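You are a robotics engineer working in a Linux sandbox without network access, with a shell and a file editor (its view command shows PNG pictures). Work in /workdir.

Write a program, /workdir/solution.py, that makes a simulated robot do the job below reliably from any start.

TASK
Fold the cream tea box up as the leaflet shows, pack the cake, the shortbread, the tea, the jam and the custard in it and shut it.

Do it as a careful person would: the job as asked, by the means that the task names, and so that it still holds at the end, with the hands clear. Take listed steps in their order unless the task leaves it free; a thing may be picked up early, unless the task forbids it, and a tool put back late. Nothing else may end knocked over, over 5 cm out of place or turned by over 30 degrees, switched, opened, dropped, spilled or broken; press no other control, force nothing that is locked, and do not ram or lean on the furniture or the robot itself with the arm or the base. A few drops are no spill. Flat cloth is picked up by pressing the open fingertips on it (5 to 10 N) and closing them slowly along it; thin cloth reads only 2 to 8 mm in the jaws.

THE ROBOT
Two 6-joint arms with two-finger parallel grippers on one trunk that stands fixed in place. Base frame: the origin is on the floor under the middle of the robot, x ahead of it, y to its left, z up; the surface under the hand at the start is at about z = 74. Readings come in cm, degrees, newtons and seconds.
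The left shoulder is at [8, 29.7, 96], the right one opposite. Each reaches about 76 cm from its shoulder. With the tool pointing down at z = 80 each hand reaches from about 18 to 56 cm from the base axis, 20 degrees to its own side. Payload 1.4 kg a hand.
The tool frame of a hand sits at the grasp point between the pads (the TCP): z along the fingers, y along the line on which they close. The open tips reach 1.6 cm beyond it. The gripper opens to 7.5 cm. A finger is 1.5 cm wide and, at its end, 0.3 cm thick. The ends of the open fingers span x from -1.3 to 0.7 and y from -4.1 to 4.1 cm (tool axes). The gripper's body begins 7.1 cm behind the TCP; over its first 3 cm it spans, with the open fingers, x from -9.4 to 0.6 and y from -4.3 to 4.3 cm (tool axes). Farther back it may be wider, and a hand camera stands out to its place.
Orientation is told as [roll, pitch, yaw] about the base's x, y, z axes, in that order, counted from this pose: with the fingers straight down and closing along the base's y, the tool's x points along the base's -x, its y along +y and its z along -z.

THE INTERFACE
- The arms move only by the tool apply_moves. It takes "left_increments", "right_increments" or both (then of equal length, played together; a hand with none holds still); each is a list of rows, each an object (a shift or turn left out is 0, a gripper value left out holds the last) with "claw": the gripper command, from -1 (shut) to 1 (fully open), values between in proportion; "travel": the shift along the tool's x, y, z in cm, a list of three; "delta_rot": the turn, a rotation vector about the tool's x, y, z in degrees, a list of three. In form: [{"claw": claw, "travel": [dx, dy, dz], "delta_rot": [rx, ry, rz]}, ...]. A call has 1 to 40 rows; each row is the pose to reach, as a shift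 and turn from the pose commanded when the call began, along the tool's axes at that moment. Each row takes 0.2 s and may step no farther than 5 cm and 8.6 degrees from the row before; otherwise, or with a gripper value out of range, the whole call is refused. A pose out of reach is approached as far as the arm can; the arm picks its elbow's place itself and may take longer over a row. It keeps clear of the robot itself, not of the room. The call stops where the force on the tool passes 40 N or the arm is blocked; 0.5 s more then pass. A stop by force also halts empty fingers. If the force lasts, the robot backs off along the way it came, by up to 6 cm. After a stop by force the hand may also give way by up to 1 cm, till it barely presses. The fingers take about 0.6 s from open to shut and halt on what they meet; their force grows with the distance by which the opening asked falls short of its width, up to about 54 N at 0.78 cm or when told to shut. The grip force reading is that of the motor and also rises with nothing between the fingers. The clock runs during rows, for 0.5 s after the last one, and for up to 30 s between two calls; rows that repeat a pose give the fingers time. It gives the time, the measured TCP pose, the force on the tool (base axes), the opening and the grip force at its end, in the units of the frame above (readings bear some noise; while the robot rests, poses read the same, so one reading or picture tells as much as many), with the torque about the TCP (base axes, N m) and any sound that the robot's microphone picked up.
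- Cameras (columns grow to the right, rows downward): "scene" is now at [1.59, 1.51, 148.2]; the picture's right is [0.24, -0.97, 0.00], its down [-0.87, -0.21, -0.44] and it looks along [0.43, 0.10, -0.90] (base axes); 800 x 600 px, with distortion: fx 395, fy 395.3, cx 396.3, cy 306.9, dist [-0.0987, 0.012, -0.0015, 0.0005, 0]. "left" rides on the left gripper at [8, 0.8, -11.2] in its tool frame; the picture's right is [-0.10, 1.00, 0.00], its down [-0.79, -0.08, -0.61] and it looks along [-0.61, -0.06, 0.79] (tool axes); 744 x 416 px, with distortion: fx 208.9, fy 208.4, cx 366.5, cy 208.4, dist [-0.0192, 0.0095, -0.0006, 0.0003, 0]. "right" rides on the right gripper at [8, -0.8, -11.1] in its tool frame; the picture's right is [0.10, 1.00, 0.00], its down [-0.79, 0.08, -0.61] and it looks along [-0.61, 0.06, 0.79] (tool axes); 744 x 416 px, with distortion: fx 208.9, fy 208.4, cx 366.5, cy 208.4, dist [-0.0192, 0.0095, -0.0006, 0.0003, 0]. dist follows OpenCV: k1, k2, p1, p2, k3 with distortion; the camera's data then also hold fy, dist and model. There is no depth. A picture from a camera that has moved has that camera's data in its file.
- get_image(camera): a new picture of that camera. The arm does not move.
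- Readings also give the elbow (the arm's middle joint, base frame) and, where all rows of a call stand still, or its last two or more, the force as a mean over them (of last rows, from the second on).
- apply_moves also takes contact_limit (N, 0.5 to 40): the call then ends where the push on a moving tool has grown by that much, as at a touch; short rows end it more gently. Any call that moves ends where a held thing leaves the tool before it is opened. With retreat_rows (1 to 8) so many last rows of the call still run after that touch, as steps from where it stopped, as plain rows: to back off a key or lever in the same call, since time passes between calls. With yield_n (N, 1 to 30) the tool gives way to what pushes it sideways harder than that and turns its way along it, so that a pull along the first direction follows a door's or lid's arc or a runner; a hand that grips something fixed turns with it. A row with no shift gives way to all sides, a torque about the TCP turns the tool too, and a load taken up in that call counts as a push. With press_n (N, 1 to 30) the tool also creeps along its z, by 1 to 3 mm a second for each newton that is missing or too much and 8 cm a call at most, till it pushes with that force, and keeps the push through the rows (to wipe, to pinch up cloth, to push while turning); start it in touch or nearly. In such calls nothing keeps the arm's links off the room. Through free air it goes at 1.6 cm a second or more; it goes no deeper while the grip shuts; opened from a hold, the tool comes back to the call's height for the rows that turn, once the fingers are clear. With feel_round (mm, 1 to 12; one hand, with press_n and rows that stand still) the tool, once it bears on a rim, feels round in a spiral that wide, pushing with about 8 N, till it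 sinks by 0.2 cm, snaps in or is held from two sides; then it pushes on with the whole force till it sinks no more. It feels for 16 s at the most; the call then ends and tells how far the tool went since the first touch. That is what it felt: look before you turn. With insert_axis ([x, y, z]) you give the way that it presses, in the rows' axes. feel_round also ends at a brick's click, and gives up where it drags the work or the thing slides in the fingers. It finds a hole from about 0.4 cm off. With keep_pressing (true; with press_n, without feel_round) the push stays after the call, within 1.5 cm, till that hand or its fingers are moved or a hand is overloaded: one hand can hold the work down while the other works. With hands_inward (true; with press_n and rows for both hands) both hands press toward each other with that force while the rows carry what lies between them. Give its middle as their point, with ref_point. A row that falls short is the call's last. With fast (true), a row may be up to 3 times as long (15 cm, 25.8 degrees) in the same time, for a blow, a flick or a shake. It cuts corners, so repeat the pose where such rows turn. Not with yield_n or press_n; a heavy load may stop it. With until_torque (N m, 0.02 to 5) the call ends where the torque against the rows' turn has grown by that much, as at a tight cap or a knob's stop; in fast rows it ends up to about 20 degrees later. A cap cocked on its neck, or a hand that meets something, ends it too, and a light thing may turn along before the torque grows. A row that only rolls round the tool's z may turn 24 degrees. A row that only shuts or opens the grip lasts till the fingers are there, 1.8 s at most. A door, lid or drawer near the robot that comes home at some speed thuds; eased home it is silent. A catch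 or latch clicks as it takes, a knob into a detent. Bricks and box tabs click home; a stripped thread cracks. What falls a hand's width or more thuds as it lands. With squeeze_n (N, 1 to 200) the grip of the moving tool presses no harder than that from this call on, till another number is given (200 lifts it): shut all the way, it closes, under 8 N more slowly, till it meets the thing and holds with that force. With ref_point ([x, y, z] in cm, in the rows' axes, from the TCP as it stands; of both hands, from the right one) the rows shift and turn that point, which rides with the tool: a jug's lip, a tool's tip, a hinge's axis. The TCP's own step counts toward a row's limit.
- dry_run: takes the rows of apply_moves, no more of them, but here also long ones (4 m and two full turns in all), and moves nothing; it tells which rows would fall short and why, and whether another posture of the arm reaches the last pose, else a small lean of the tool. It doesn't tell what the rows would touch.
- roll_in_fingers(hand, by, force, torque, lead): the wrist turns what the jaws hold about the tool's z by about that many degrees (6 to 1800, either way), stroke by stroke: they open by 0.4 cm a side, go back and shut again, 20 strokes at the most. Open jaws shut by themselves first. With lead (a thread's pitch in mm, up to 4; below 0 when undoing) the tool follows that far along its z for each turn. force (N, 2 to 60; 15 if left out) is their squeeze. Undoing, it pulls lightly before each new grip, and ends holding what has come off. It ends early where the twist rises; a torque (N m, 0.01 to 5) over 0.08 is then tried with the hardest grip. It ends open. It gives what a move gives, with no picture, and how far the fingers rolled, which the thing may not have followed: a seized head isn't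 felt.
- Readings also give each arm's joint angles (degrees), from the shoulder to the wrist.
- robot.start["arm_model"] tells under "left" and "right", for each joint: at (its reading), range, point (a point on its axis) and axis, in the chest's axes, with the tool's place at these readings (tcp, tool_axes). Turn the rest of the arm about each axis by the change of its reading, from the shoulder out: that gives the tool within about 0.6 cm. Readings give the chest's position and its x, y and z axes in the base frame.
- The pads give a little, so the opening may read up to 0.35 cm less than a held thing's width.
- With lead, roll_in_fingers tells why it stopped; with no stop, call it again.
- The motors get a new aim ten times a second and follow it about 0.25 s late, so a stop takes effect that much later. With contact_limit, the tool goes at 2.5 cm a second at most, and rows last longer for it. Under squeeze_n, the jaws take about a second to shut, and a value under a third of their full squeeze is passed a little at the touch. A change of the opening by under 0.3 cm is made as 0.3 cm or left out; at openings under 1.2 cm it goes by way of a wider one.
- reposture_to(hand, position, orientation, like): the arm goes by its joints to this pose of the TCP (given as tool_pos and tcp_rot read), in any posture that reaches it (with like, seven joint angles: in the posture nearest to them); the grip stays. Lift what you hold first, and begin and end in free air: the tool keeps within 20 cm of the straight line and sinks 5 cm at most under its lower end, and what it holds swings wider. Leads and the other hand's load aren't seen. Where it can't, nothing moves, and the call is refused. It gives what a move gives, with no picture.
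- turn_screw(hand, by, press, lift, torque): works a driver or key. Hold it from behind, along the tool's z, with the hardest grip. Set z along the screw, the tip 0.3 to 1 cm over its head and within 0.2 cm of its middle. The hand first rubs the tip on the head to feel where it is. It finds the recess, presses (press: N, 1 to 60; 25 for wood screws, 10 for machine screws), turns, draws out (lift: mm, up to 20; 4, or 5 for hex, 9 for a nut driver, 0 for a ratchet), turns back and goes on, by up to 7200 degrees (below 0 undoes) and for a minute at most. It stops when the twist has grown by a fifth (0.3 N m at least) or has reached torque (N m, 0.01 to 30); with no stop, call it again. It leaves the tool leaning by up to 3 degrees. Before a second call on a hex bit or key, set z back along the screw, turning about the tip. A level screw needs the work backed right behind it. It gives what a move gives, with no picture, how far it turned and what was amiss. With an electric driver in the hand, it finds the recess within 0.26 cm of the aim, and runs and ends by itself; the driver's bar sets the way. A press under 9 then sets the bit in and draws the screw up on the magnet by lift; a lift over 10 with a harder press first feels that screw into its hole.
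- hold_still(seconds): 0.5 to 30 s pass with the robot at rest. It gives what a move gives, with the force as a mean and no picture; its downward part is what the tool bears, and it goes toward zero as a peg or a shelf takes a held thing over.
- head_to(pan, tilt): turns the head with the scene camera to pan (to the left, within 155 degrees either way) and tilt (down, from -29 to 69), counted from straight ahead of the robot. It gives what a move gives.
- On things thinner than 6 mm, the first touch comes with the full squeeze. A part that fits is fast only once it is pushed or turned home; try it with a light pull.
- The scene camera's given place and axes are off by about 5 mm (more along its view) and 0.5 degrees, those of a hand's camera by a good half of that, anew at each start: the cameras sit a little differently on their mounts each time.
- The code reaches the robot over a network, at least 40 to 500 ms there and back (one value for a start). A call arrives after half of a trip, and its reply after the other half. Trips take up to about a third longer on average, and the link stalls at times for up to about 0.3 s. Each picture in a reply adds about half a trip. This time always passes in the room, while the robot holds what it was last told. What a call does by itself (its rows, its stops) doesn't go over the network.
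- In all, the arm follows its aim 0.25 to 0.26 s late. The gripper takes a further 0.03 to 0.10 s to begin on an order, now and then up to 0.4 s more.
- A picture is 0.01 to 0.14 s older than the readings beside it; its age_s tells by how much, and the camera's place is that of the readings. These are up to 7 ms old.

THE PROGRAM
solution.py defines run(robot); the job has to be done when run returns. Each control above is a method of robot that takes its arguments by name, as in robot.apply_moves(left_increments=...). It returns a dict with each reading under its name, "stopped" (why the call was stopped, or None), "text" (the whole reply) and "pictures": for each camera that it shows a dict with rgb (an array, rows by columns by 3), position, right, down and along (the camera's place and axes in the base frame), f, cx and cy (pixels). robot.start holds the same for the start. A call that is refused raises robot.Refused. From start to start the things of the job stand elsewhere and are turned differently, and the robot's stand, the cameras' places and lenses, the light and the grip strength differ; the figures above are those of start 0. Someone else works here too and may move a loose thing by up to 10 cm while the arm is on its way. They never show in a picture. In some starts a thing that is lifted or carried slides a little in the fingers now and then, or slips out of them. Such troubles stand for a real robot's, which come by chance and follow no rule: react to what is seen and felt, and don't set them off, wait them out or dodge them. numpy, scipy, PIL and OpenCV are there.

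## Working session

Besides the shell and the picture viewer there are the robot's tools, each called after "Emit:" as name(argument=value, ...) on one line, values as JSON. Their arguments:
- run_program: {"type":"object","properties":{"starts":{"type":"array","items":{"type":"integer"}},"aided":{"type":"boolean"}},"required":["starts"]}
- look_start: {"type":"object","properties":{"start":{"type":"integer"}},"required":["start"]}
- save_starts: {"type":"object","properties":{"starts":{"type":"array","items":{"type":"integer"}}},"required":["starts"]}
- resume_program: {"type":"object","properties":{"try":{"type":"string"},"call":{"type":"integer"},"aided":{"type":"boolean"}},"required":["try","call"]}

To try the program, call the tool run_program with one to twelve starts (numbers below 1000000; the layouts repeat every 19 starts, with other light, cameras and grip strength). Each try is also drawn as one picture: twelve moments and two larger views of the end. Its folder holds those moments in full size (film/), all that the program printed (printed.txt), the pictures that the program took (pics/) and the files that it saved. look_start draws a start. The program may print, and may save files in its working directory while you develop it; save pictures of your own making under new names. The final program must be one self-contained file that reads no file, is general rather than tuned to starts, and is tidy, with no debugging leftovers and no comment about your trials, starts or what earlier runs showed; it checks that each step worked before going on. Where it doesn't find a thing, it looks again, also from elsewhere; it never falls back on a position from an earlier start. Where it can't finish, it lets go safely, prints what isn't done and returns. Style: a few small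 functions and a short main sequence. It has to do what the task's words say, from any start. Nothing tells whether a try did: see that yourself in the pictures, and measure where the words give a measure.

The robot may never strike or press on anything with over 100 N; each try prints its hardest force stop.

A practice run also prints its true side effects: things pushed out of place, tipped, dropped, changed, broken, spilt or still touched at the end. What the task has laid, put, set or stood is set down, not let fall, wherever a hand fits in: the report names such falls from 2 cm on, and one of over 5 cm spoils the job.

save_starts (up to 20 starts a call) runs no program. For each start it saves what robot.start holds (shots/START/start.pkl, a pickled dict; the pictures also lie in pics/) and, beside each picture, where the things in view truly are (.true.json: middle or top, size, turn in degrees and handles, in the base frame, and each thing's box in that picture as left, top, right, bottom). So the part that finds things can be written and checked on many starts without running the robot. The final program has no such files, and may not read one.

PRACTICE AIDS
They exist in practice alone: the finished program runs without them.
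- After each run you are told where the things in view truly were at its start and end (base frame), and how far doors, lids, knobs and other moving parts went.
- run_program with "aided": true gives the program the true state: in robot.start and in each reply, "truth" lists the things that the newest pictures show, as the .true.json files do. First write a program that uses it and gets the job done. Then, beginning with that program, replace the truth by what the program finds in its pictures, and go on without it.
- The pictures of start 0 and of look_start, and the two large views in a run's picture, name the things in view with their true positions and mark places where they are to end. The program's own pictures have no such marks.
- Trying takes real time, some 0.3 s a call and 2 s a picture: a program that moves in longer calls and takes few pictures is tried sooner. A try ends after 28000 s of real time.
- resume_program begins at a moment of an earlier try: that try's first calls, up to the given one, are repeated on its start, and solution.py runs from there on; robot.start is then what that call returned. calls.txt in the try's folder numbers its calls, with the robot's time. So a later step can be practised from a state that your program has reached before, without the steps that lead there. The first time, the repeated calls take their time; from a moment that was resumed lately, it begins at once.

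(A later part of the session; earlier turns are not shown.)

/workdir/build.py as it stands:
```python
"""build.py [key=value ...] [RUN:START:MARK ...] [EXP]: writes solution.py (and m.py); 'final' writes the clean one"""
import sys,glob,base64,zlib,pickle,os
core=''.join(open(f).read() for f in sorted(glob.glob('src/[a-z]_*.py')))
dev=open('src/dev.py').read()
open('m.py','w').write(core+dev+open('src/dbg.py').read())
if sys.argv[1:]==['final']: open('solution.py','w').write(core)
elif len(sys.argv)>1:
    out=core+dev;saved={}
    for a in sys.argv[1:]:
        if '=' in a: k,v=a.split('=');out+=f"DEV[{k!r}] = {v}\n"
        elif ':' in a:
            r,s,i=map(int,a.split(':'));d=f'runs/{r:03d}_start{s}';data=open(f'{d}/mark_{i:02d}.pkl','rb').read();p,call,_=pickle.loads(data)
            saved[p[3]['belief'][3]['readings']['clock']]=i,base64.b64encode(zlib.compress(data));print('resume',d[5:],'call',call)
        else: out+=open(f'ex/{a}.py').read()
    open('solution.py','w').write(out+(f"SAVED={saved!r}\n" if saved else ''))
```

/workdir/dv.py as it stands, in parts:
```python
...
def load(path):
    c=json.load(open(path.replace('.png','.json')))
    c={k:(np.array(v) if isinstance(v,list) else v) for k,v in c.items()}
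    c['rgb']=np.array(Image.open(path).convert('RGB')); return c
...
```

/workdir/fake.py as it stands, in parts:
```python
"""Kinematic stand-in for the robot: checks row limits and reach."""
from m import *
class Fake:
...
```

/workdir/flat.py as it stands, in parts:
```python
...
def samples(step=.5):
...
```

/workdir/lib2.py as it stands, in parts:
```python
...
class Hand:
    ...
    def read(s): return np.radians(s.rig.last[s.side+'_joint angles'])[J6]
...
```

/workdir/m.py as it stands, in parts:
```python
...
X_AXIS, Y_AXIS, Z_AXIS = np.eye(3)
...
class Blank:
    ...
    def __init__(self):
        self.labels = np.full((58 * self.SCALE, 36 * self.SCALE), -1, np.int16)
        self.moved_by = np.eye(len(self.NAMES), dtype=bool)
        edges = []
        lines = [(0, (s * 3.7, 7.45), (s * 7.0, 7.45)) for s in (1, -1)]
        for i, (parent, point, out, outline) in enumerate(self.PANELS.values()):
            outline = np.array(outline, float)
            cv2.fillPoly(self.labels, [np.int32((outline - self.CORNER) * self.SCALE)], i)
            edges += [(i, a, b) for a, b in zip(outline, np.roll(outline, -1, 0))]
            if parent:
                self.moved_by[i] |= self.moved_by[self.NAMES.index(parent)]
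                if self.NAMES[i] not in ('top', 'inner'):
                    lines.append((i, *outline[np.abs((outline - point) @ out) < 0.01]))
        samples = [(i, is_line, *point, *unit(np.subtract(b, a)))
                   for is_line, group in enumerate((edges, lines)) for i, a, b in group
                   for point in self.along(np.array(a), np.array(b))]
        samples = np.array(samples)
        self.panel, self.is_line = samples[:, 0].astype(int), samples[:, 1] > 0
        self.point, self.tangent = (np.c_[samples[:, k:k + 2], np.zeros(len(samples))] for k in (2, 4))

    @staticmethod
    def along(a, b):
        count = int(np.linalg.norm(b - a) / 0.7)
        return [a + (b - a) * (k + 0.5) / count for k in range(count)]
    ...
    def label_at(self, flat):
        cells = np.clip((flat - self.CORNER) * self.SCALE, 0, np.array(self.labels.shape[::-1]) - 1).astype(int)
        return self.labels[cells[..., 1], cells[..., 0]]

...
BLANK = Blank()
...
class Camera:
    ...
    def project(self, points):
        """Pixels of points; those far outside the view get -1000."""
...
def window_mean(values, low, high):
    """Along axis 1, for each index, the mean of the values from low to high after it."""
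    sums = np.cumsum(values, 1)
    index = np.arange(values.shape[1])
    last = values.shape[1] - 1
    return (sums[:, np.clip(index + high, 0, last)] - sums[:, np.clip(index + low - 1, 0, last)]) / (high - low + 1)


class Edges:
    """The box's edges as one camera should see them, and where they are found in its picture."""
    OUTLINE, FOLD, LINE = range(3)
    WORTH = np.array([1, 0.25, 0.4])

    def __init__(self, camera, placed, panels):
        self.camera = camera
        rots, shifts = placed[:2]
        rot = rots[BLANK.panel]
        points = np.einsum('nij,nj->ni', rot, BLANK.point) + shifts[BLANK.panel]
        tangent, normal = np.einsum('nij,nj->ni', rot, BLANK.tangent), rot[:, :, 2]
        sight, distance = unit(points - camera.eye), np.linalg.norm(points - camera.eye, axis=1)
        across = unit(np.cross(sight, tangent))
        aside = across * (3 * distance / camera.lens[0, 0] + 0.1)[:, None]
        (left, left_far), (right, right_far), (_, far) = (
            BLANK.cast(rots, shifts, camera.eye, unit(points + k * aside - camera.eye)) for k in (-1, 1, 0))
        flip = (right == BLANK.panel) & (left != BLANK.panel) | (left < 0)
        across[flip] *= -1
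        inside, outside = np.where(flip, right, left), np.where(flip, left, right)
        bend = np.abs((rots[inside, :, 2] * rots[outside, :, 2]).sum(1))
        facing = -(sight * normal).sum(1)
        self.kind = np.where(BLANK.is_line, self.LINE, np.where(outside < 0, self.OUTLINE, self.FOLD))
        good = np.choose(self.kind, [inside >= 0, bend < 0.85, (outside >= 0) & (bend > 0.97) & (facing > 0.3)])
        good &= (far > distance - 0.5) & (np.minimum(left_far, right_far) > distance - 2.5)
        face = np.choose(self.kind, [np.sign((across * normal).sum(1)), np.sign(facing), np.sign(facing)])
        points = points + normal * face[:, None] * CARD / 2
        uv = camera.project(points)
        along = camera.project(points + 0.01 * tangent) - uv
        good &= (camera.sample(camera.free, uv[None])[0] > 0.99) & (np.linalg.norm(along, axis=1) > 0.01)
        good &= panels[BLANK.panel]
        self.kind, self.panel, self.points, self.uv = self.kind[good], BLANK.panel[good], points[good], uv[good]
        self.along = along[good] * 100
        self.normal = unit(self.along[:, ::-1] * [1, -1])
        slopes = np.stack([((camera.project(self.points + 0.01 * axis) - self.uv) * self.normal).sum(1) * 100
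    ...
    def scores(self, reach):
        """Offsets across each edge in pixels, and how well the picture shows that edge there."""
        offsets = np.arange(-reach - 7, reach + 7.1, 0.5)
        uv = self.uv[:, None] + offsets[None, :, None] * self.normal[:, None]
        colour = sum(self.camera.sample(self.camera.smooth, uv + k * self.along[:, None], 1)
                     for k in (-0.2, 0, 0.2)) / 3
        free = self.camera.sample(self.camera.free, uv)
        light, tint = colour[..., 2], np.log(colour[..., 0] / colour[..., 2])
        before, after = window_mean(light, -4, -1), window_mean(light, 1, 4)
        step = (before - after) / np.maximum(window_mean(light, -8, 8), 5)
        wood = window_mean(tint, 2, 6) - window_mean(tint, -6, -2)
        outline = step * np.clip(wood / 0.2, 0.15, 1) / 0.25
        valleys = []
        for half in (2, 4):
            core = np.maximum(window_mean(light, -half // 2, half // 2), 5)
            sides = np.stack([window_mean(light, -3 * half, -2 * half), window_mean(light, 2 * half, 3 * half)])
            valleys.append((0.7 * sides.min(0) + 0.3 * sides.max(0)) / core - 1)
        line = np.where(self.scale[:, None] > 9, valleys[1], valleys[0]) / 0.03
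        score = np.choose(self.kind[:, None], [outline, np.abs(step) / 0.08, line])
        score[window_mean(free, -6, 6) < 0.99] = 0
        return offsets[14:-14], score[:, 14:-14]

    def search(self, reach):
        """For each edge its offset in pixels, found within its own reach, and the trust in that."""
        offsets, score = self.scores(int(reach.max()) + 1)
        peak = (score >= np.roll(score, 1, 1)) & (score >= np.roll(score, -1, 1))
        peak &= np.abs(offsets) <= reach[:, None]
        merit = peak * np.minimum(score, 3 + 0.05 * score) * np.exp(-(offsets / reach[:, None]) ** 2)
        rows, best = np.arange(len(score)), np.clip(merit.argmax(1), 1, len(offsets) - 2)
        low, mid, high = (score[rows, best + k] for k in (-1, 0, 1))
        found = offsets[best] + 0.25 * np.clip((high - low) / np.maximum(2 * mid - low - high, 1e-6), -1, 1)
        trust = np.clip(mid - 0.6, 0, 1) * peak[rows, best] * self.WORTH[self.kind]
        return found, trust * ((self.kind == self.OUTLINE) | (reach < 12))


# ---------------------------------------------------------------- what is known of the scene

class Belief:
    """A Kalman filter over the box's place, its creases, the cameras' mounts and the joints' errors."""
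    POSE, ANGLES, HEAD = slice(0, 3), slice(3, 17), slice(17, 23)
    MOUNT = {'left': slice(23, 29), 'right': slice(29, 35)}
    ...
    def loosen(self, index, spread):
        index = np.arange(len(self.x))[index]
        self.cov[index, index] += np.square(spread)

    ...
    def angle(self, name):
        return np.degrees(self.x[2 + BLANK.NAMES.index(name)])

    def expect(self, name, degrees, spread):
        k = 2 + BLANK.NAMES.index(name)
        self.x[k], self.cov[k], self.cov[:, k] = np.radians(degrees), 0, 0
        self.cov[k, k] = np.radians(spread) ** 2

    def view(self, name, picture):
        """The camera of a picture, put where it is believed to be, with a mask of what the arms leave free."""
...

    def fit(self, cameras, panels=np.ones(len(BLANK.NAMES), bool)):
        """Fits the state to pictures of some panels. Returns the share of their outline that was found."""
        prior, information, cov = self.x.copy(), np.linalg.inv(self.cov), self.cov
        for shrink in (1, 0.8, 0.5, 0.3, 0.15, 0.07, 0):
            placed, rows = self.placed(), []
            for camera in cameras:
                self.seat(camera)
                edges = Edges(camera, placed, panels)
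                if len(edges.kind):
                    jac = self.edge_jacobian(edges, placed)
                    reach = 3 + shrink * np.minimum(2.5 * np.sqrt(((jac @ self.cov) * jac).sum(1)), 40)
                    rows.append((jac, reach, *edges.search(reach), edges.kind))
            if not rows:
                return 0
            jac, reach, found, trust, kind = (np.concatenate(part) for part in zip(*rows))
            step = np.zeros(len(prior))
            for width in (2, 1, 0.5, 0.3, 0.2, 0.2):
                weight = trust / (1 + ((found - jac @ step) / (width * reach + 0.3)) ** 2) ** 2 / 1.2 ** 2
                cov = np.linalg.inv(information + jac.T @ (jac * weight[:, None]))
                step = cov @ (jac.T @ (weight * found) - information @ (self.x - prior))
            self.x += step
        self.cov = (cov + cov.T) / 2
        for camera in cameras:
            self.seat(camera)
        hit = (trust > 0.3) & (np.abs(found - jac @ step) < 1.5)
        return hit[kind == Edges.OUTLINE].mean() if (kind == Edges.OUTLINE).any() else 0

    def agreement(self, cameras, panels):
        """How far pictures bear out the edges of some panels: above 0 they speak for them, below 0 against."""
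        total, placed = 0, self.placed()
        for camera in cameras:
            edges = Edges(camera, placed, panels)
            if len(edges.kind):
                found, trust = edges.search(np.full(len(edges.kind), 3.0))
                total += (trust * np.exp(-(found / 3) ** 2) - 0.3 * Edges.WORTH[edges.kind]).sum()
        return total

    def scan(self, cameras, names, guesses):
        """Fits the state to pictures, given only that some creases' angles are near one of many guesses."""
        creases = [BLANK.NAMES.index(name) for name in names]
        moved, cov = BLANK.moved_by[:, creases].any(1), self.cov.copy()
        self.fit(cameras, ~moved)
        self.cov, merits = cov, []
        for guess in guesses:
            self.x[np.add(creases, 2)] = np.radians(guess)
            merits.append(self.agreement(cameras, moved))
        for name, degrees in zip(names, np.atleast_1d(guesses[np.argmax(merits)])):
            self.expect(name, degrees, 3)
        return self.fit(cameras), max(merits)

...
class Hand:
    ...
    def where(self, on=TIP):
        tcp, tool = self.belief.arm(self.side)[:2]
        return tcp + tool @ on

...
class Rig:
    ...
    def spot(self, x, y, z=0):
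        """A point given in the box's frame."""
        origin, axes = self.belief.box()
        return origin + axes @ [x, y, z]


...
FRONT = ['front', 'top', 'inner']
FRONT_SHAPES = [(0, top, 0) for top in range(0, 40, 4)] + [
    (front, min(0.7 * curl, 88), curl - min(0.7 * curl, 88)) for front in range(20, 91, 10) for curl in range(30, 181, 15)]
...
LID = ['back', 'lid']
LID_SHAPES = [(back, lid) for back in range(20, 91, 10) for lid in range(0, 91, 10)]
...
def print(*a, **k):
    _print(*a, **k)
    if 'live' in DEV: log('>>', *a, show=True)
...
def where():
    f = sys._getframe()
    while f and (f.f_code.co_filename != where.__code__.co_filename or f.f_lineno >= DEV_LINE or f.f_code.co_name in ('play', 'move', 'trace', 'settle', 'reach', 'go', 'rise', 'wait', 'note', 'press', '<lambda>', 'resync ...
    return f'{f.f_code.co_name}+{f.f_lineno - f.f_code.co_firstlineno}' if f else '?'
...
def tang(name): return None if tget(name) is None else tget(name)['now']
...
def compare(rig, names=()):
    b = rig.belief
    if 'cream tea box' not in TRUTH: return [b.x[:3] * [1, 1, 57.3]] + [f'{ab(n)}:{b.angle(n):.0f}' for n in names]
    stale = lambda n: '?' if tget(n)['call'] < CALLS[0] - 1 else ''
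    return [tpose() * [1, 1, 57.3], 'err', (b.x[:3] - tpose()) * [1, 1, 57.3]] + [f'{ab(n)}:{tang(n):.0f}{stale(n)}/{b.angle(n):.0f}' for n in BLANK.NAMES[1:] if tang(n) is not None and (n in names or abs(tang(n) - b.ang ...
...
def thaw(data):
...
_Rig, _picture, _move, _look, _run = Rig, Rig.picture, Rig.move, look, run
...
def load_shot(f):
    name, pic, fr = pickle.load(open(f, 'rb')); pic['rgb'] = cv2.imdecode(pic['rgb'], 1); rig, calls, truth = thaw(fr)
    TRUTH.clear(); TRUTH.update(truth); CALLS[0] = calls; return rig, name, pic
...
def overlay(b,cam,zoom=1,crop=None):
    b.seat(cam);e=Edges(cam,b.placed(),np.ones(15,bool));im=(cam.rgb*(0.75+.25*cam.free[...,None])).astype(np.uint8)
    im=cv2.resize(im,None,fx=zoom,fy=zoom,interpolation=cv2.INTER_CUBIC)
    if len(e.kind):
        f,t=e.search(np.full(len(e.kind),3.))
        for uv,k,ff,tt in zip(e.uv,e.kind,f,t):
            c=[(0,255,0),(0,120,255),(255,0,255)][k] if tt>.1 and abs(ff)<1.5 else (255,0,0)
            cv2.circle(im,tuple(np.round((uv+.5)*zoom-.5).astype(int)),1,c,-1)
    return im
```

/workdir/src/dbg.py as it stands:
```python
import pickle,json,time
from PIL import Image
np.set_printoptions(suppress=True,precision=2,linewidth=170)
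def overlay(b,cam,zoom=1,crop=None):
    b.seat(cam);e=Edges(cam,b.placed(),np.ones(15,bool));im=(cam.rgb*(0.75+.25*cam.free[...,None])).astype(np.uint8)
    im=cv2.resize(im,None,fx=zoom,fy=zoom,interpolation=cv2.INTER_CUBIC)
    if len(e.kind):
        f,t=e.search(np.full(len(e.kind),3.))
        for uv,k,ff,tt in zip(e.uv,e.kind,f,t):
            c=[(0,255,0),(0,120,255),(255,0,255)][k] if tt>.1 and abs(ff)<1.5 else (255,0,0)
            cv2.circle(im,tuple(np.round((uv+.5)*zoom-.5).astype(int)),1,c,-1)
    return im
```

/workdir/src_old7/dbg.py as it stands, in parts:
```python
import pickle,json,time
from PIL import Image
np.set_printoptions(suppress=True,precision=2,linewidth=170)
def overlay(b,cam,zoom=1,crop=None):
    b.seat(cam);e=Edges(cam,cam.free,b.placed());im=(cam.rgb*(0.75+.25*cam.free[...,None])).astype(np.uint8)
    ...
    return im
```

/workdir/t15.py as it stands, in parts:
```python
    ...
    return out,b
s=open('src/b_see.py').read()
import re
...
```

```bash
cd /workdir && for r in 035 036 037 038 039; do echo == $r; grep -v "^{" runs/${r}_start9/printed.txt | sed 's/ err \[[^]]*\]//; s/tilt 0//; s/ l aim \[[^]]*\]//; s/LBE:[0-9?]*//; s/RBE:[0-9?]*//; s/  */ /g' | cut -c1-190 | tail -24; done
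```

```text
== 035
up tips [-0.3 10.1 10.5] [-0.4 2.6 10.9] F [ 1. 0.4 -1.5] w 7.5 0.1 | 178 [ 38.2 -10.5 -3. ] front:50 top:35 inner:14 LS:81? LFE:86 RS:85 RFE:86 
=== MARK scooped | 178 [ 38.2 -10.5 -3. ] front:50 top:35 inner:14 LS:81? LFE:86 RS:85 RFE:86 
behind tips [ 0.3 13.8 8.9] [0.3 8.3 8.9] F [-4.7 6. 0.5] w 5.5 0.0 | 182 [ 38.2 -10.5 -3. ] front:66 top:40 inner:15 LS:83? LFE:86 RS:85 RFE:86 
over tips [-0.2 12.6 8.5] [-0.2 7.1 8.5] F [-5.6 4.8 0.4] w 5.5 0.0 | 183 [ 38.2 -10.5 -3. ] front:71 top:45 inner:17 LS:83? LFE:86 RS:85 RFE:87 
over tips [-0.1 11.6 8. ] [-0.1 6.1 7.9] F [-6.3 6.5 0.6] w 5.5 0.1 | 184 [ 38.2 -10.5 -3. ] front:74 top:51 inner:19 LS:83? LFE:87 RS:85 RFE:87 
over tips [-0.1 10.6 7. ] [-0.1 5.1 7. ] F [-6.6 5.6 0.8] w 5.5 0.0 | 185 [ 38.2 -10.5 -3. ] front:77 top:59 inner:22 LS:83? LFE:87 RS:85 RFE:88 
over tips [-0.1 9.8 5.8] [-0.1 4.3 5.9] F [-0.3 1.4 4.6] w 5.5 0.0 | 186 [ 38.2 -10.5 -3. ] front:82 top:64 inner:28 LS:83? LFE:91 RS:85 RFE:88 
down tips [-0.1 8.2 5.1] [-0.1 4.1 5.2] F [-5.6 5.1 4.7] w 4.14 1.6 | 187 [ 38.2 -10.5 -3. ] front:88 top:67 inner:29 LS:83? LFE:96 RS:85 RFE:93 
down tips [0.1 8.2 5. ] [0.2 4.7 5.1] F [ 3.5 -5.1 13. ] w 3.54 1.9 | 188 [ 38.2 -10.5 -3. ] front:90 top:66 inner:28 LS:83? LFE:96 RS:85 RFE:96 
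down tips [0.1 8.2 4.9] [0.1 5.5 5. ] F [ 1.8 -3.8 18. ] w 2.67 2.7 | 189 [ 38.2 -10.5 -3. ] front:90 top:67 inner:28 LS:83? LFE:97 RS:86 RFE:96 
down tips [0.1 8.2 4.8] [0.1 6.3 4.9] F [-1. -0.5 17.8] w 1.91 10.6 | 190 [ 38.2 -10.5 -3. ] front:91 top:67 inner:31 LS:83? LFE:97 RS:86 RFE:97 
pinch tips [0.2 7.7 5.1] [0.2 7.2 5.1] F [-1.4 -1.1 13.7] w 0.53 3.3 | 191 [ 38.2 -10.5 -3. ] front:90 top:70 inner:20 LS:83? LFE:97 RS:86 RFE:96 
let go tips [ 0.1 10.7 5.1] [0. 6.7 5. ] F [-0.5 0.9 13.6] w 3.98 0.2 | 192 [ 38.2 -10.5 -3. ] front:91 top:72 inner:23 LS:83? LFE:97 RS:86 RFE:97 
=== MARK pinch | 192 [ 38.2 -10.5 -3. ] front:91 top:72 inner:23 LS:83? LFE:97 RS:86 RFE:97 
== 036
behind tips [-0. 14.4 8.9] [0. 8.4 8.9] F [-6.5 4.5 0.5] w 5.98 0.1 | 183 [ 38.2 -10.5 -3. ] front:66 top:39 inner:14 LS:83? LFE:86 RS:85 RFE:86 
over tips [-0.1 13. 8.6] [-0.1 7.1 8.6] F [-6.5 5.9 0.2] w 5.98 0.0 | 184 [ 38.2 -10.5 -3. ] front:72 top:43 inner:16 LS:83? LFE:86 RS:85 RFE:87 
over tips [-0.1 12. 8. ] [-0.1 6.1 8. ] F [-5.9 5.8 -0.3] w 5.98 0.1 | 185 [ 38.2 -10.5 -3. ] front:75 top:50 inner:19 LS:83? LFE:87 RS:85 RFE:87 
over tips [-0.1 10.9 7. ] [-0.1 4.9 6.9] F [-6. 5.8 0.3] w 6.0 0.0 | 186 [ 38.2 -10.5 -3. ] front:80 top:58 inner:22 LS:83? LFE:88 RS:85 RFE:88 
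over tips [-0.1 10.4 5.9] [-0.1 4.4 6. ] F [-1.4 1.3 5.2] w 6.0 0.0 | 187 [ 38.2 -10.5 -3. ] front:81 top:64 inner:27 LS:83? LFE:90 RS:85 RFE:88 
down tips [-0. 9.7 4.8] [-0. 4.1 5. ] F [-3.5 3.1 5.2] w 5.61 0.4 | 188 [ 38.2 -10.4 -3. ] front:85 top:68 inner:32 LS:83? LFE:94 RS:85 RFE:90 
down tips [0.1 9.4 4. ] [0.1 4.4 4.1] F [-2.3 0.7 5.4] w 5.04 0.9 | 189 [ 38.2 -10.4 -3. ] front:85 top:76 inner:36 LS:83? LFE:92 RS:87 RFE:89 
down tips [0.2 8.9 2.7] [0.2 5.1 2.8] F [ 0.7 -2.7 5.9] w 3.8 0.9 | 190 [ 38.2 -10.4 -3. ] front:88 top:91 inner:40 LS:83? LFE:90 RS:89 RFE:90 
 !! 191 ['stopped in row 1 (left hand): the held thing left the tool; the commanded pose is now the measured one']
down tips [0.1 8.6 2.5] [0.1 6. 2.6] F [0.2 0.5 1.7] w 2.55 2.0 | 191 [ 38.2 -10.4 -3. ] front:88 top:89 inner:59 LS:83? LFE:90 RS:89 RFE:90 
pinch tips [0.1 8.7 2.4] [0.1 6.9 2.4] F [-4.8 1.5 4.6] w 1.73 23.8 | 192 [ 38.2 -10.4 -3. ] front:89 top:92 inner:70 LS:83? LFE:90 RS:90 RFE:90 
let go tips [ 0.1 10. 2.4] [0.1 6. 2.4] F [-5.4 3.8 4.7] w 4.05 0.4 | 193 [ 38.2 -10.4 -3. ] front:88 top:88 inner:59 LS:83? LFE:90 RS:89 RFE:90 
=== MARK pinch | 193 [ 38.2 -10.4 -3. ] front:88 top:88 inner:59 LS:83? LFE:90 RS:89 RFE:90 
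== 037
back tips [-0.1 11.6 2.1] [-0. 5.6 1.7] F [-5.3 4.5 2.4] w 6.0 0.1 | 194 [38.2 -9.8 -3. ] front:88 top:86 inner:58 LS:83? LFE:89 RS:89 RFE:90 
down tips [-0.4 10.5 1.2] [-0.4 5.2 1. ] F [ 3.1 -2.4 0.5] w 5.31 0.6 | 195 [38.2 -8.9 -2. ] front:84 top:75 inner:50 LS:89 LFE:89 RS:89? RFE:89 
down tips [-0.3 10.6 1.1] [-0.3 5.8 0.9] F [ 7.2 -6. 1.8] w 4.83 12.4 | 196 [38.1 -8.9 -3. ] front:82 top:42 inner:86 LS:89 LFE:89 RS:89? RFE:89 
down tips [-0.2 10.3 1.1] [-0.2 6. 0.9] F [ 4.5 -6.3 3.7] w 4.32 42.4 | 197 [38.1 -8.9 -3. ] front:84 top:4 inner:123 LS:89 LFE:89 RS:89? RFE:89 
pinch 10 tips [-0.2 10.4 0.7] [-0.2 6. 0.6] F [ 5.6 -4.7 1.7] w 4.37 8.2 | 198 [38.1 -8.9 -4. ] front:83 top:24 inner:108 LS:89 LFE:89 RS:89? RFE:89 
let go tips [-0.2 10.4 0.6] [-0.2 6. 0.6] F [ 3.9 -5.2 0.5] w 4.37 7.9 | 199 [38.1 -8.9 -4. ] front:83 top:25 inner:107 LS:89 LFE:89 RS:89? RFE:89 
=== MARK pinch | 199 [38.1 -8.9 -4. ] front:83 top:25 inner:107 LS:89 LFE:89 RS:89? RFE:89 
== 038
back tips [ 0.5 10.7 3.9] [0.5 4.8 3.7] F [-5.5 5.7 2.9] w 5.98 0.3 | 194 [ 38.4 -10.1 -3. ] front:83 top:72 inner:49 LS:89 LFE:90? RS:89 RFE:89 
down tips [0.1 9.9 1.8] [0.1 4.6 1.7] F [0.5 0.3 3.3] w 5.29 0.5 | 195 [38.4 -9.9 -3. ] front:87 top:82 inner:55 LS:89 LFE:90? RS:89 RFE:89 
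down tips [-0.4 9.9 0.7] [-0.4 5.3 0.6] F [ 5.7 -5. 0. ] w 4.62 0.4 | 196 [38.2 -9.1 -3. ] front:86 top:80 inner:55 LS:89 LFE:90? RS:89 RFE:89 
down tips [-0.6 9.9 0.3] [-0.6 6.2 0.2] F [ 5.8 -7.1 0. ] w 3.7 4.1 | 197 [37.9 -9. -3. ] tilt 1 front:87 top:75 inner:72 LS:89 LFE:90? RS:89 RFE:89 
pinch 10 tips [-0.6 9.4 0.5] [-0.6 7.4 0.4] F [ 3.9 -2.5 0.6] w 2.0 8.9 | 198 [37.8 -9.4 -4. ] tilt 2 front:89 top:79 inner:89 back:2 LS:89 LFE:90? RS:89 RFE:90 
pinch 16 tips [-0.6 9.3 0.6] [-0.6 7.9 0.5] F [ 2.4 -3.3 -0.8] w 1.43 11.7 | 199 [37.9 -9.4 -4. ] tilt 2 front:89 top:71 inner:103 back:2 LS:89 LFE:90? RS:89 RFE:90 
pinch 22 tips [-0.6 9.2 0.6] [-0.6 8.3 0.5] F [ 4.8 -3.1 0. ] w 0.87 19.7 | 200 [37.9 -9.4 -4. ] tilt 2 front:90 top:70 inner:110 back:2 LS:89 LFE:90? RS:89 RFE:90 
let go tips [-0.3 10.5 0.6] [-0.4 6.5 0.6] F [ 0.4 -0.2 -1.1] w 3.98 0.1 | 201 [37.9 -9.4 -4. ] front:90 top:70 inner:109 LS:88 LFE:90? RS:89 RFE:90 
=== MARK pinch | 201 [37.9 -9.4 -4. ] front:90 top:70 inner:109 LS:88 LFE:90? RS:89 RFE:90 
== 039
right wing | 264 [ 33.4 -20.1 -5. ] tilt 28 front:90 top:76 inner:104 back:-28? lid:16 flap:8 LS:89 LFE:90? LW:-2? RS:89 RFE:90 
 !! 265 ["right hand out of reach, approached as far as the arm can: row 4 (row 4: the arm would meet the robot's body; short by 0.6 cm and 7.0 degrees)"]
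 !! 266 ["right hand out of reach, approached as far as the arm can: row 1 (row 1: the arm would meet the robot's body; short by 1.3 cm and 1.0 degrees)"]
 !! 267 ["right hand out of reach, approached as far as the arm can: row 1 (row 1: the arm would meet the robot's body; short by 1.4 cm and 1.0 degrees)"]
 !! 268 ["right hand out of reach, approached as far as the arm can: row 1 (row 1: the arm would meet the robot's body; short by 1.4 cm and 1.0 degrees)"]
 !! 269 ["right hand out of reach, approached as far as the arm can: row 1 (row 1: the arm would meet the robot's body; short by 1.4 cm and 1.0 degrees)"]
 !! 270 ["right hand out of reach, approached as far as the arm can: row 1 (row 1: the arm would meet the robot's body; short by 1.9 cm and 2.0 degrees)"]
ready r aim [-10.5 -22.6 7.1] tips [-14.2 -22.6 7.4] [ -6.8 -22.6 6.7] F [2. 0.1 0.8] w 7.5 0.0 | 270 [ 33.4 -20.1 -5. ] tilt 28 front:90 top:77 inner:104 back:-28? lid:16 flap:8 LS:89 LFE:9
 !! 271 ["right hand out of reach, approached as far as the arm can: row 1 (row 1: the arm would meet the robot's body; short by 1.2 cm and 1.0 degrees)"]
edge r aim [-10.5 -22.6 7.1] tips [-14.2 -22.6 7.4] [ -6.8 -22.6 6.7] F [ 3. 0.3 -0.3] w 7.5 0.1 | 271 [ 33.4 -20.1 -5. ] tilt 28 front:90 top:77 inner:104 back:-28? lid:16 flap:8 LS:89 LFE:
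face r aim [ -6.8 -22.8 3.1] tips [ -7.2 -23.1 3.1] [ -4.2 -23.1 3.2] F [-3.6 0.1 0.3] w 3.01 0.1 | 274 [ 33.4 -20.1 -5. ] tilt 28 front:90 top:77 inner:104 back:-28? lid:13 flap:8 LS:89 LFE
face r aim [ -4.9 -22.8 1.4] tips [ -6.5 -22.7 1.4] [ -3.5 -22.7 1.4] F [-2.7 0.6 5.8] w 3.01 0.4 | 277 [ 33.4 -20.2 -5. ] tilt 28 front:90 top:76 inner:105 back:-28? lid:15 flap:18 LS:89 LF
off r aim [ -9.2 -22.8 7.1] tips [-10.6 -23.2 7.3] [ -7.6 -23.2 7.4] F [-0.2 0.9 -1.5] w 3.01 0.0 | 279 [ 33.4 -20.1 -5. ] tilt 28 front:90 top:77 inner:104 back:-28? lid:15 flap:8 LS:89 LFE
shut r aim [ -2. -30.3 0.1] tips [ -2.4 -27.8 -0.2] [ -2.4 -31.6 -0.4] F [ 2.3 -3.1 13.7] w 3.82 0.0 | 289 [ 33.4 -20.2 -5. ] tilt 28 front:90 top:76 inner:105 back:-28? lid:11 flap:19 LS:89
rolled r aim [ -2. -29.3 1.4] tips [ -2.3 -27.6 -0. ] [ -2.3 -30.7 2.2] F [ 1.7 0.1 16.5] w 3.75 0.0 | 290 [ 33.4 -20.2 -5. ] tilt 28 front:90 top:76 inner:105 back:-28? lid:11 flap:19 LS:89
shut r aim [ -2. -30.3 0.1] tips [ -2.3 -28.1 -0.1] [ -2.3 -31.9 -0.3] F [ 1.2 -3.2 13. ] w 3.75 0.1 | 296 [ 33.3 -20.2 -5. ] tilt 28 front:90 top:76 inner:105 back:-28? lid:11 flap:19 LS:89
rolled r aim [ -2. -29.3 1.4] tips [ -2.3 -28. -0. ] [ -2.2 -30.9 2.2] F [ 0.9 -2.1 15. ] w 3.66 0.1 | 297 [ 33.3 -20.2 -5. ] tilt 28 front:90 top:76 inner:105 back:-28? lid:11 flap:19 LS:89
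flap | 299 [ 33.4 -20.2 -5. ] tilt 28 front:90 top:76 inner:104 back:-28? lid:12 flap:8 LS:89 LFE:90? LW:-2? RS:89 RFE:90 
ready r aim [ -2. -30.5 0.3] tips [ -2.4 -26.6 0.5] [ -2.3 -34. 0.5] F [-0.4 -1.1 3.1] w 7.45 0.0 | 304 [ 33.4 -20.2 -5. ] tilt 28 front:90 top:76 inner:104 back:-28? lid:12 flap:10 LS:89 LF
edge r aim [ -2. -28. 3.2] tips [ -2.6 -24.5 3.3] [ -2.6 -29.5 3.1] F [ 3.9 -1.8 -1.7] w 4.97 0.0 | 305 [ 33.4 -20.1 -5. ] tilt 28 front:90 top:77 inner:104 back:-28? lid:12 flap:8 LS:89 LFE
face r aim [ -2. -26.4 3.1] tips [ -1.9 -24.7 3.1] [ -1.9 -27.7 3. ] F [ 4.1 -3.4 -1.5] w 2.97 0.1 | 308 [ 33.4 -20.1 -5. ] tilt 28 front:90 top:77 inner:104 back:-28? lid:12 flap:8 LS:89 LF
face r aim [ -2. -24.3 0.9] tips [ -2.1 -23.1 1.1] [ -2.1 -26.1 1.2] F [ 0.3 -1.2 5.8] w 2.97 0.0 | 311 [ 33.4 -20.1 -5. ] tilt 28 front:90 top:76 inner:104 back:-28? lid:14 flap:16 LS:89 LF
off r aim [ -2. -28.8 7.1] tips [ -1.4 -28.5 7.6] [ -1.4 -31.5 7.7] F [ 0.1 0.8 -2.2] w 2.97 0.1 | 313 [ 33.4 -20.1 -5. ] tilt 28 front:90 top:76 inner:104 back:-28? lid:14 flap:8 LS:89 LFE:
=== MARK flap | 313 [ 33.4 -20.1 -5. ] tilt 28 front:90 top:76 inner:104 back:-28? lid:14 flap:8 LS:89 LFE:90? LW:-2? RS:89 RFE:90 
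```

```bash
cd /workdir && cat >> src/dbg.py <<'E'
import glob
def load_look(f):
    first,last,side,names,guesses,before=pickle.load(open(f,'rb'));d=f.rsplit('/',1)[0];cams=[]
    shots=[load_shot(g) for c in range(first+1,last+1) for g in glob.glob(f'{d}/shot_{c:04d}_*.pkl')]
    rig=thaw(before)[0];return rig,names,guesses,[(n,p) for _,n,p in shots]
def truthful(rig):
    for n in BLANK.NAMES[1:]:
        if tang(n) is not None: rig.belief.expect(n,tang(n),1)
def sheet(tiles,cols,name='v/a.png'):
    h=max(t.shape[0] for t in tiles);w=max(t.shape[1] for t in tiles);tiles=[np.pad(t,((0,h-t.shape[0]),(0,w-t.shape[1]),(0,0))) for t in tiles]
    while len(tiles)%cols: tiles.append(tiles[0]*0)
    Image.fromarray(np.vstack([np.hstack(tiles[i:i+cols]) for i in range(0,len(tiles),cols)])).save(name)
E
cat > ov.py <<'E'
"""ov.py RUN START mode calls...: draws looks; mode raw / true / fit"""
from m import *
import sys
d=f'runs/{int(sys.argv[1]):03d}_start{sys.argv[2]}';mode=sys.argv[3];tiles=[]
for c in sys.argv[4:]:
    rig,names,guesses,pics=load_look(f'{d}/look_{int(c):04d}.pkl');b=rig.belief
    cams=[b.view(n,p) for n,p in pics]
    if mode!='fit': truthful(rig);b.loosen(Belief.POSE,[.3,.3,.01]);b.fit(cams)
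    else:
        it=iter(cams);rig.picture=lambda n:next(it);print(_look(rig,rig.left,names,guesses),*compare(rig,names))
    for cam in cams:
        z=3 if cam.name=='scene' else 1
        im=overlay(b,cam,z) if mode!='raw' else cv2.resize(cam.rgb,None,fx=z,fy=z,interpolation=cv2.INTER_CUBIC)
        if z>1: u,v=(cam.project(rig.spot(0,0,2))*z).astype(int);im=im[v-208:v+208,u-260:u+260]
        tiles.append(im)
    tiles[-2:]=[np.hstack(tiles[-2:])]
sheet(tiles,1)
E
sed -i 's/^from m import \*/from m import *\nfrom m import _look/' ov.py; python3 build.py && python3 ov.py 64 9 raw 200 215 298
```

```text
(no output)
```

View /workdir/v/a.png

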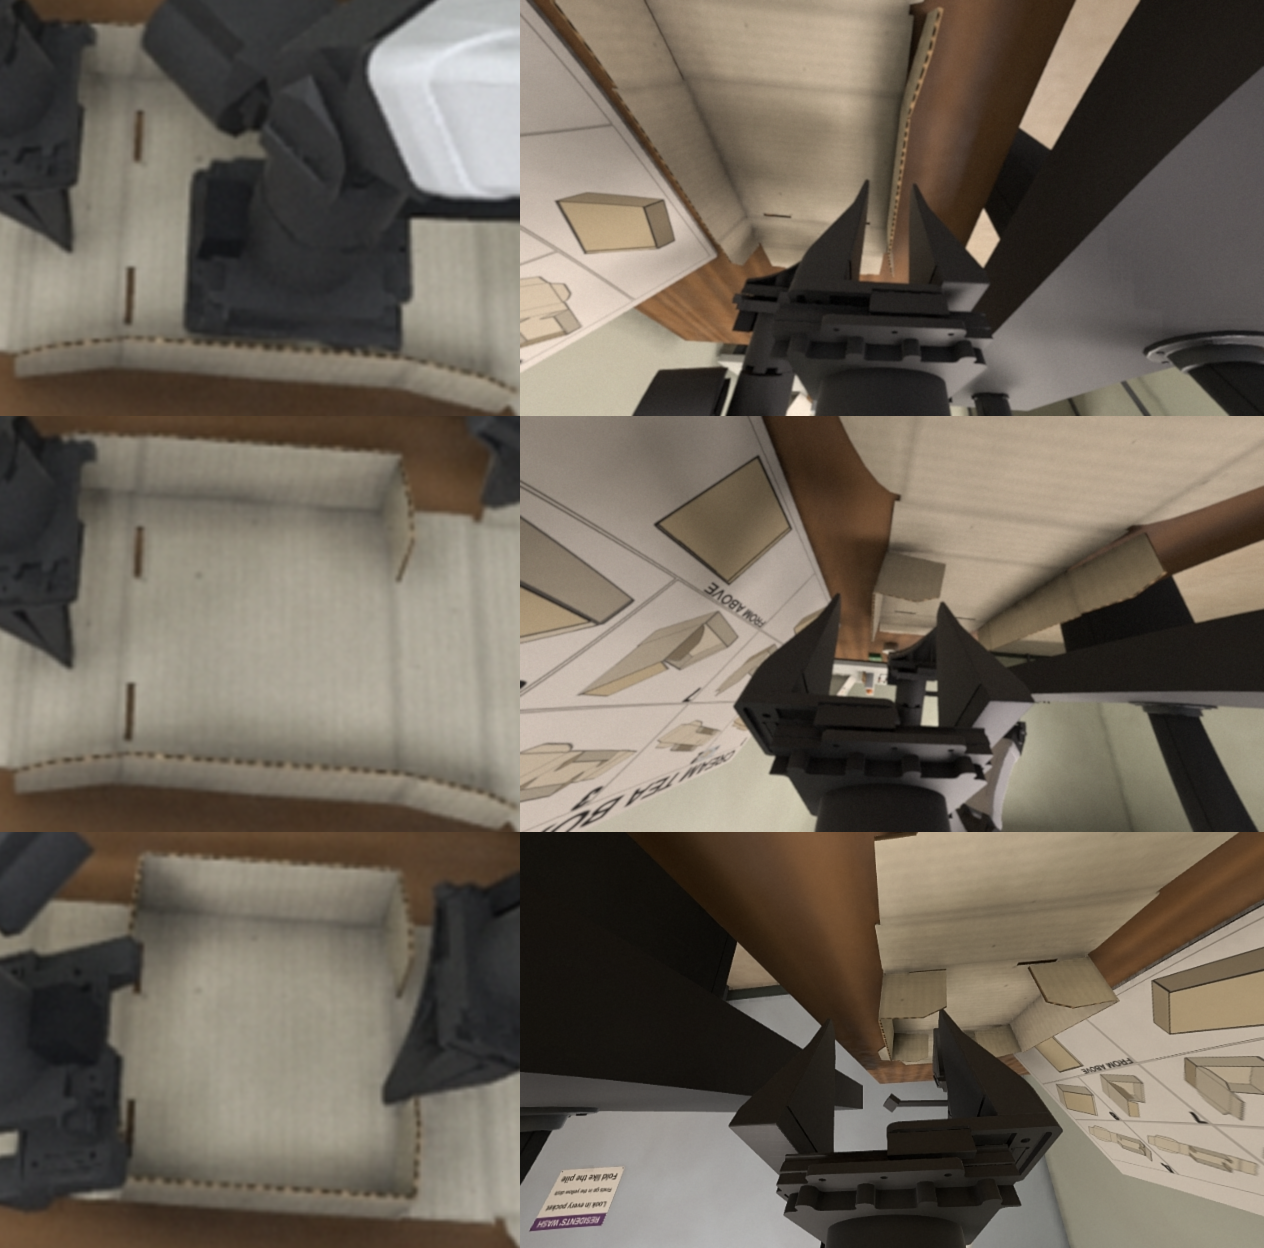

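```bash
cd /workdir && python3 - <<'E'
s=open('src/a_geo.py').read()
s=s.replace("""        self.point, self.tangent = (np.c_[samples[:, k:k + 2], np.zeros(len(samples))] for k in (2, 4))
""","""        self.point, self.tangent = (np.c_[samples[:, k:k + 2], np.zeros(len(samples))] for k in (2, 4))
        aside = np.cross(self.tangent, Z_AXIS)
        left, right = (self.label_at((self.point + k * aside)[:, :2]) < 0 for k in (0.12, -0.12))
        self.cut_face = aside * (left * 1.0 - right)[:, None]
""")
open('src/a_geo.py','w').write(s)
s=open('src/b_see.py').read()
s=s.replace("""    OUTLINE, FOLD, LINE = range(3)
    WORTH = np.array([1, 0.25, 0.4])
""","""    OUTLINE, FOLD, LINE, CUT = range(4)
    WORTH = np.array([1, 0.25, 0.4, 1])
""")
s=s.replace("""        self.kind = np.where(BLANK.is_line, self.LINE, np.where(outside < 0, self.OUTLINE, self.FOLD))
        good = np.choose(self.kind, [inside >= 0, bend < 0.85, (outside >= 0) & (bend > 0.97) & (facing > 0.3)])
        good &= (far > distance - 0.5) & (np.minimum(left_far, right_far) > distance - 2.5)
        face = np.choose(self.kind, [np.sign((across * normal).sum(1)), np.sign(facing), np.sign(facing)])
""","""        cut = (np.einsum('nij,nj->ni', rot, BLANK.cut_face) * sight).sum(1) < -0.35
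        self.kind = np.select([BLANK.is_line, outside < 0, cut], [self.LINE, self.OUTLINE, self.CUT], self.FOLD)
        apart = (bend < 0.85) | (np.maximum(left_far, right_far) > distance + 1.5)
        good = np.choose(self.kind, [inside >= 0, apart, (outside >= 0) & (bend > 0.97) & (facing > 0.3), apart])
        good &= (far > distance - 0.5) & (np.minimum(left_far, right_far) > distance - 2.5)
        face = np.choose(self.kind, [np.sign((across * normal).sum(1)), np.sign(facing), np.sign(facing), 0])
""")
s=s.replace("""        line = np.where(self.scale[:, None] > 9, valleys[1], valleys[0]) / 0.03
        score = np.choose(self.kind[:, None], [outline, np.abs(step) / 0.08, line])
""","""        line = np.where(self.scale[:, None] > 9, valleys[1], valleys[0])
        brown = window_mean(tint, -2, 2) - np.maximum(window_mean(tint, -12, -8), window_mean(tint, 8, 12))
        cut = line * np.clip(brown / 0.1, 0, 1) / 0.15
        score = np.choose(self.kind[:, None], [outline, np.abs(step) / 0.08, line / 0.03, cut])
""")
s=s.replace("trust * ((self.kind == self.OUTLINE) | (reach < 12))","trust * ((self.WORTH[self.kind] == 1) | (reach < 12))")
s=s.replace("merits.append(self.agreement(cameras, moved))","merits.append(self.agreement(cameras))")
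s=s.replace("""    def agreement(self, cameras, panels):
        \"\"\"How far pictures bear out the edges of some panels: above 0 they speak for them, below 0 against.\"\"\"""","""    def agreement(self, cameras):
        \"\"\"How far pictures bear out the box's edges: above 0 they speak for them, below 0 against.\"\"\"""")
s=s.replace("""            edges = Edges(camera, placed, panels)
            if len(edges.kind):
                found, trust = edges.search(np.full""","""            edges = Edges(camera, placed, ALL_PANELS)
            if len(edges.kind):
                found, trust = edges.search(np.full""")
s=s.replace("panels=np.ones(len(BLANK.NAMES), bool)","panels=ALL_PANELS")
s=s.replace("""# ---------------------------------------------------------------- what is known of the scene
""","""# ---------------------------------------------------------------- what is known of the scene

ALL_PANELS = np.ones(len(BLANK.NAMES), bool)

""")
open('src/b_see.py','w').write(s)
s=open('src/dbg.py').read()
s=s.replace("(255,0,255)][k]","(255,0,255),(255,255,0)][k]")
open('src/dbg.py','w').write(s)
E
cat > t14.py <<'E'
"""t14.py GLOB...: redo saved looks and compare with the truth"""
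from m import *
from m import _look
import sys
from multiprocessing import Pool
def one(f):
    rig,names,guesses,pics=load_look(f);b=rig.belief
    if not names: return None
    if names==FRONT: guesses=FRONT_SHAPES
    if names==LID: guesses=LID_SHAPES
    it=iter(pics);rig.picture=lambda n:b.view(*next(it));t=time.time();r=_look(rig,rig.left,names,guesses)
    bad=abs(sum(tang(n)-b.angle(n) for n in names))>5 or abs(tang(names[0])-b.angle(names[0]))>5
    return bad,' '.join(map(str,[f[5:].replace('start','').replace('/look','')[:-4],f'{r[0]:.2f} {r[1]:.0f} {time.time()-t:.1f}s',*compare(rig,names)[2:]]))
fs=[f for g in sys.argv[1:] if g!='-a' for f in sorted(glob.glob(f'runs/{g}/look_*.pkl'))]
np.set_printoptions(precision=1)
with Pool(2) as p: rs=[r for r in p.map(one,fs) if r]
for bad,t in rs:
    if bad or '-a' in sys.argv: print('!' if bad else ' ',t)
print(sum(r[0] for r in rs),'of',len(rs))
E
python3 build.py && OMP_NUM_THREADS=1 python3 t14.py 064_start9 -a
```

```text
  064_9_0160 0.89 179 1.5s [0.5 0.8 1.1] LS:14/13
  064_9_0174 0.79 173 1.3s [0.6 0.8 1.3] LS:84/85
  064_9_0184 0.81 97 0.6s [0.7 0.8 1.3] RS:16/16
! 064_9_0200 0.69 130 0.9s [0.6 0.9 1.4] RS:87/71 RFE:-11/2 RBE:-11/0
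! 064_9_0215 0.79 219 1.4s [0.6 0.9 1.4] LBE:86/5
  064_9_0228 0.68 140 1.0s [0.6 0.9 1.5] RBE:87/87
  064_9_0243 0.88 154 0.6s [0.6 0.9 1.4] top:5/5
  064_9_0253 0.87 156 0.6s [0.6 1.  1.4] top:7/7
  064_9_0264 0.89 160 1.1s [0.6 0.9 1.4] top:8/9
  064_9_0272 0.86 156 1.3s [0.6 1.  1.4] top:8/11
! 064_9_0285 0.68 175 1.6s [0.6 1.  0.9] LFE:85/1
! 064_9_0298 0.70 136 1.2s [0.5 1.1 0.9] RFE:82/10
! 064_9_0309 0.65 174 2.0s [0.6 0.9 0.9] front:51/46 top:26/29 inner:4/11
! 064_9_0326 0.69 85 1.8s [0.8 1.1 0.3] front:86/93 top:36/42 inner:103/18 back:10/-1 LBE:85/78 RBE:86/77
! 064_9_0347 0.76 187 2.1s [0.5 1.3 0.8] front:14/19 top:30/58 inner:69/32 RFE:82/94
  064_9_0360 0.87 262 2.2s [0.5 1.1 0.9] front:18/16 top:30/63 inner:69/39
  064_9_0372 0.88 298 3.5s [0.5 1.1 0.9] front:23/21 top:30/63 inner:69/39
  064_9_0383 0.88 293 2.7s [0.6 1.1 0.9] front:24/23 top:30/63 inner:69/39 LFE:85/94
  064_9_0394 0.88 287 2.0s [0.5 1.1 0.8] front:25/23 top:30/63 inner:69/39 LFE:85?/94
! 064_9_0408 0.80 289 3.5s [0.5 0.9 0.9] front:25/22 top:30/45 inner:69/13 LFE:85?/93
! 064_9_0420 0.89 280 3.3s [0.5 1.  0.8] front:25/19 top:30/71 inner:69/37 LFE:85/93
9 of 21
```

```bash
cd /workdir && python3 ov.py 64 9 true 200 215 309
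```

```text
(no output)
```

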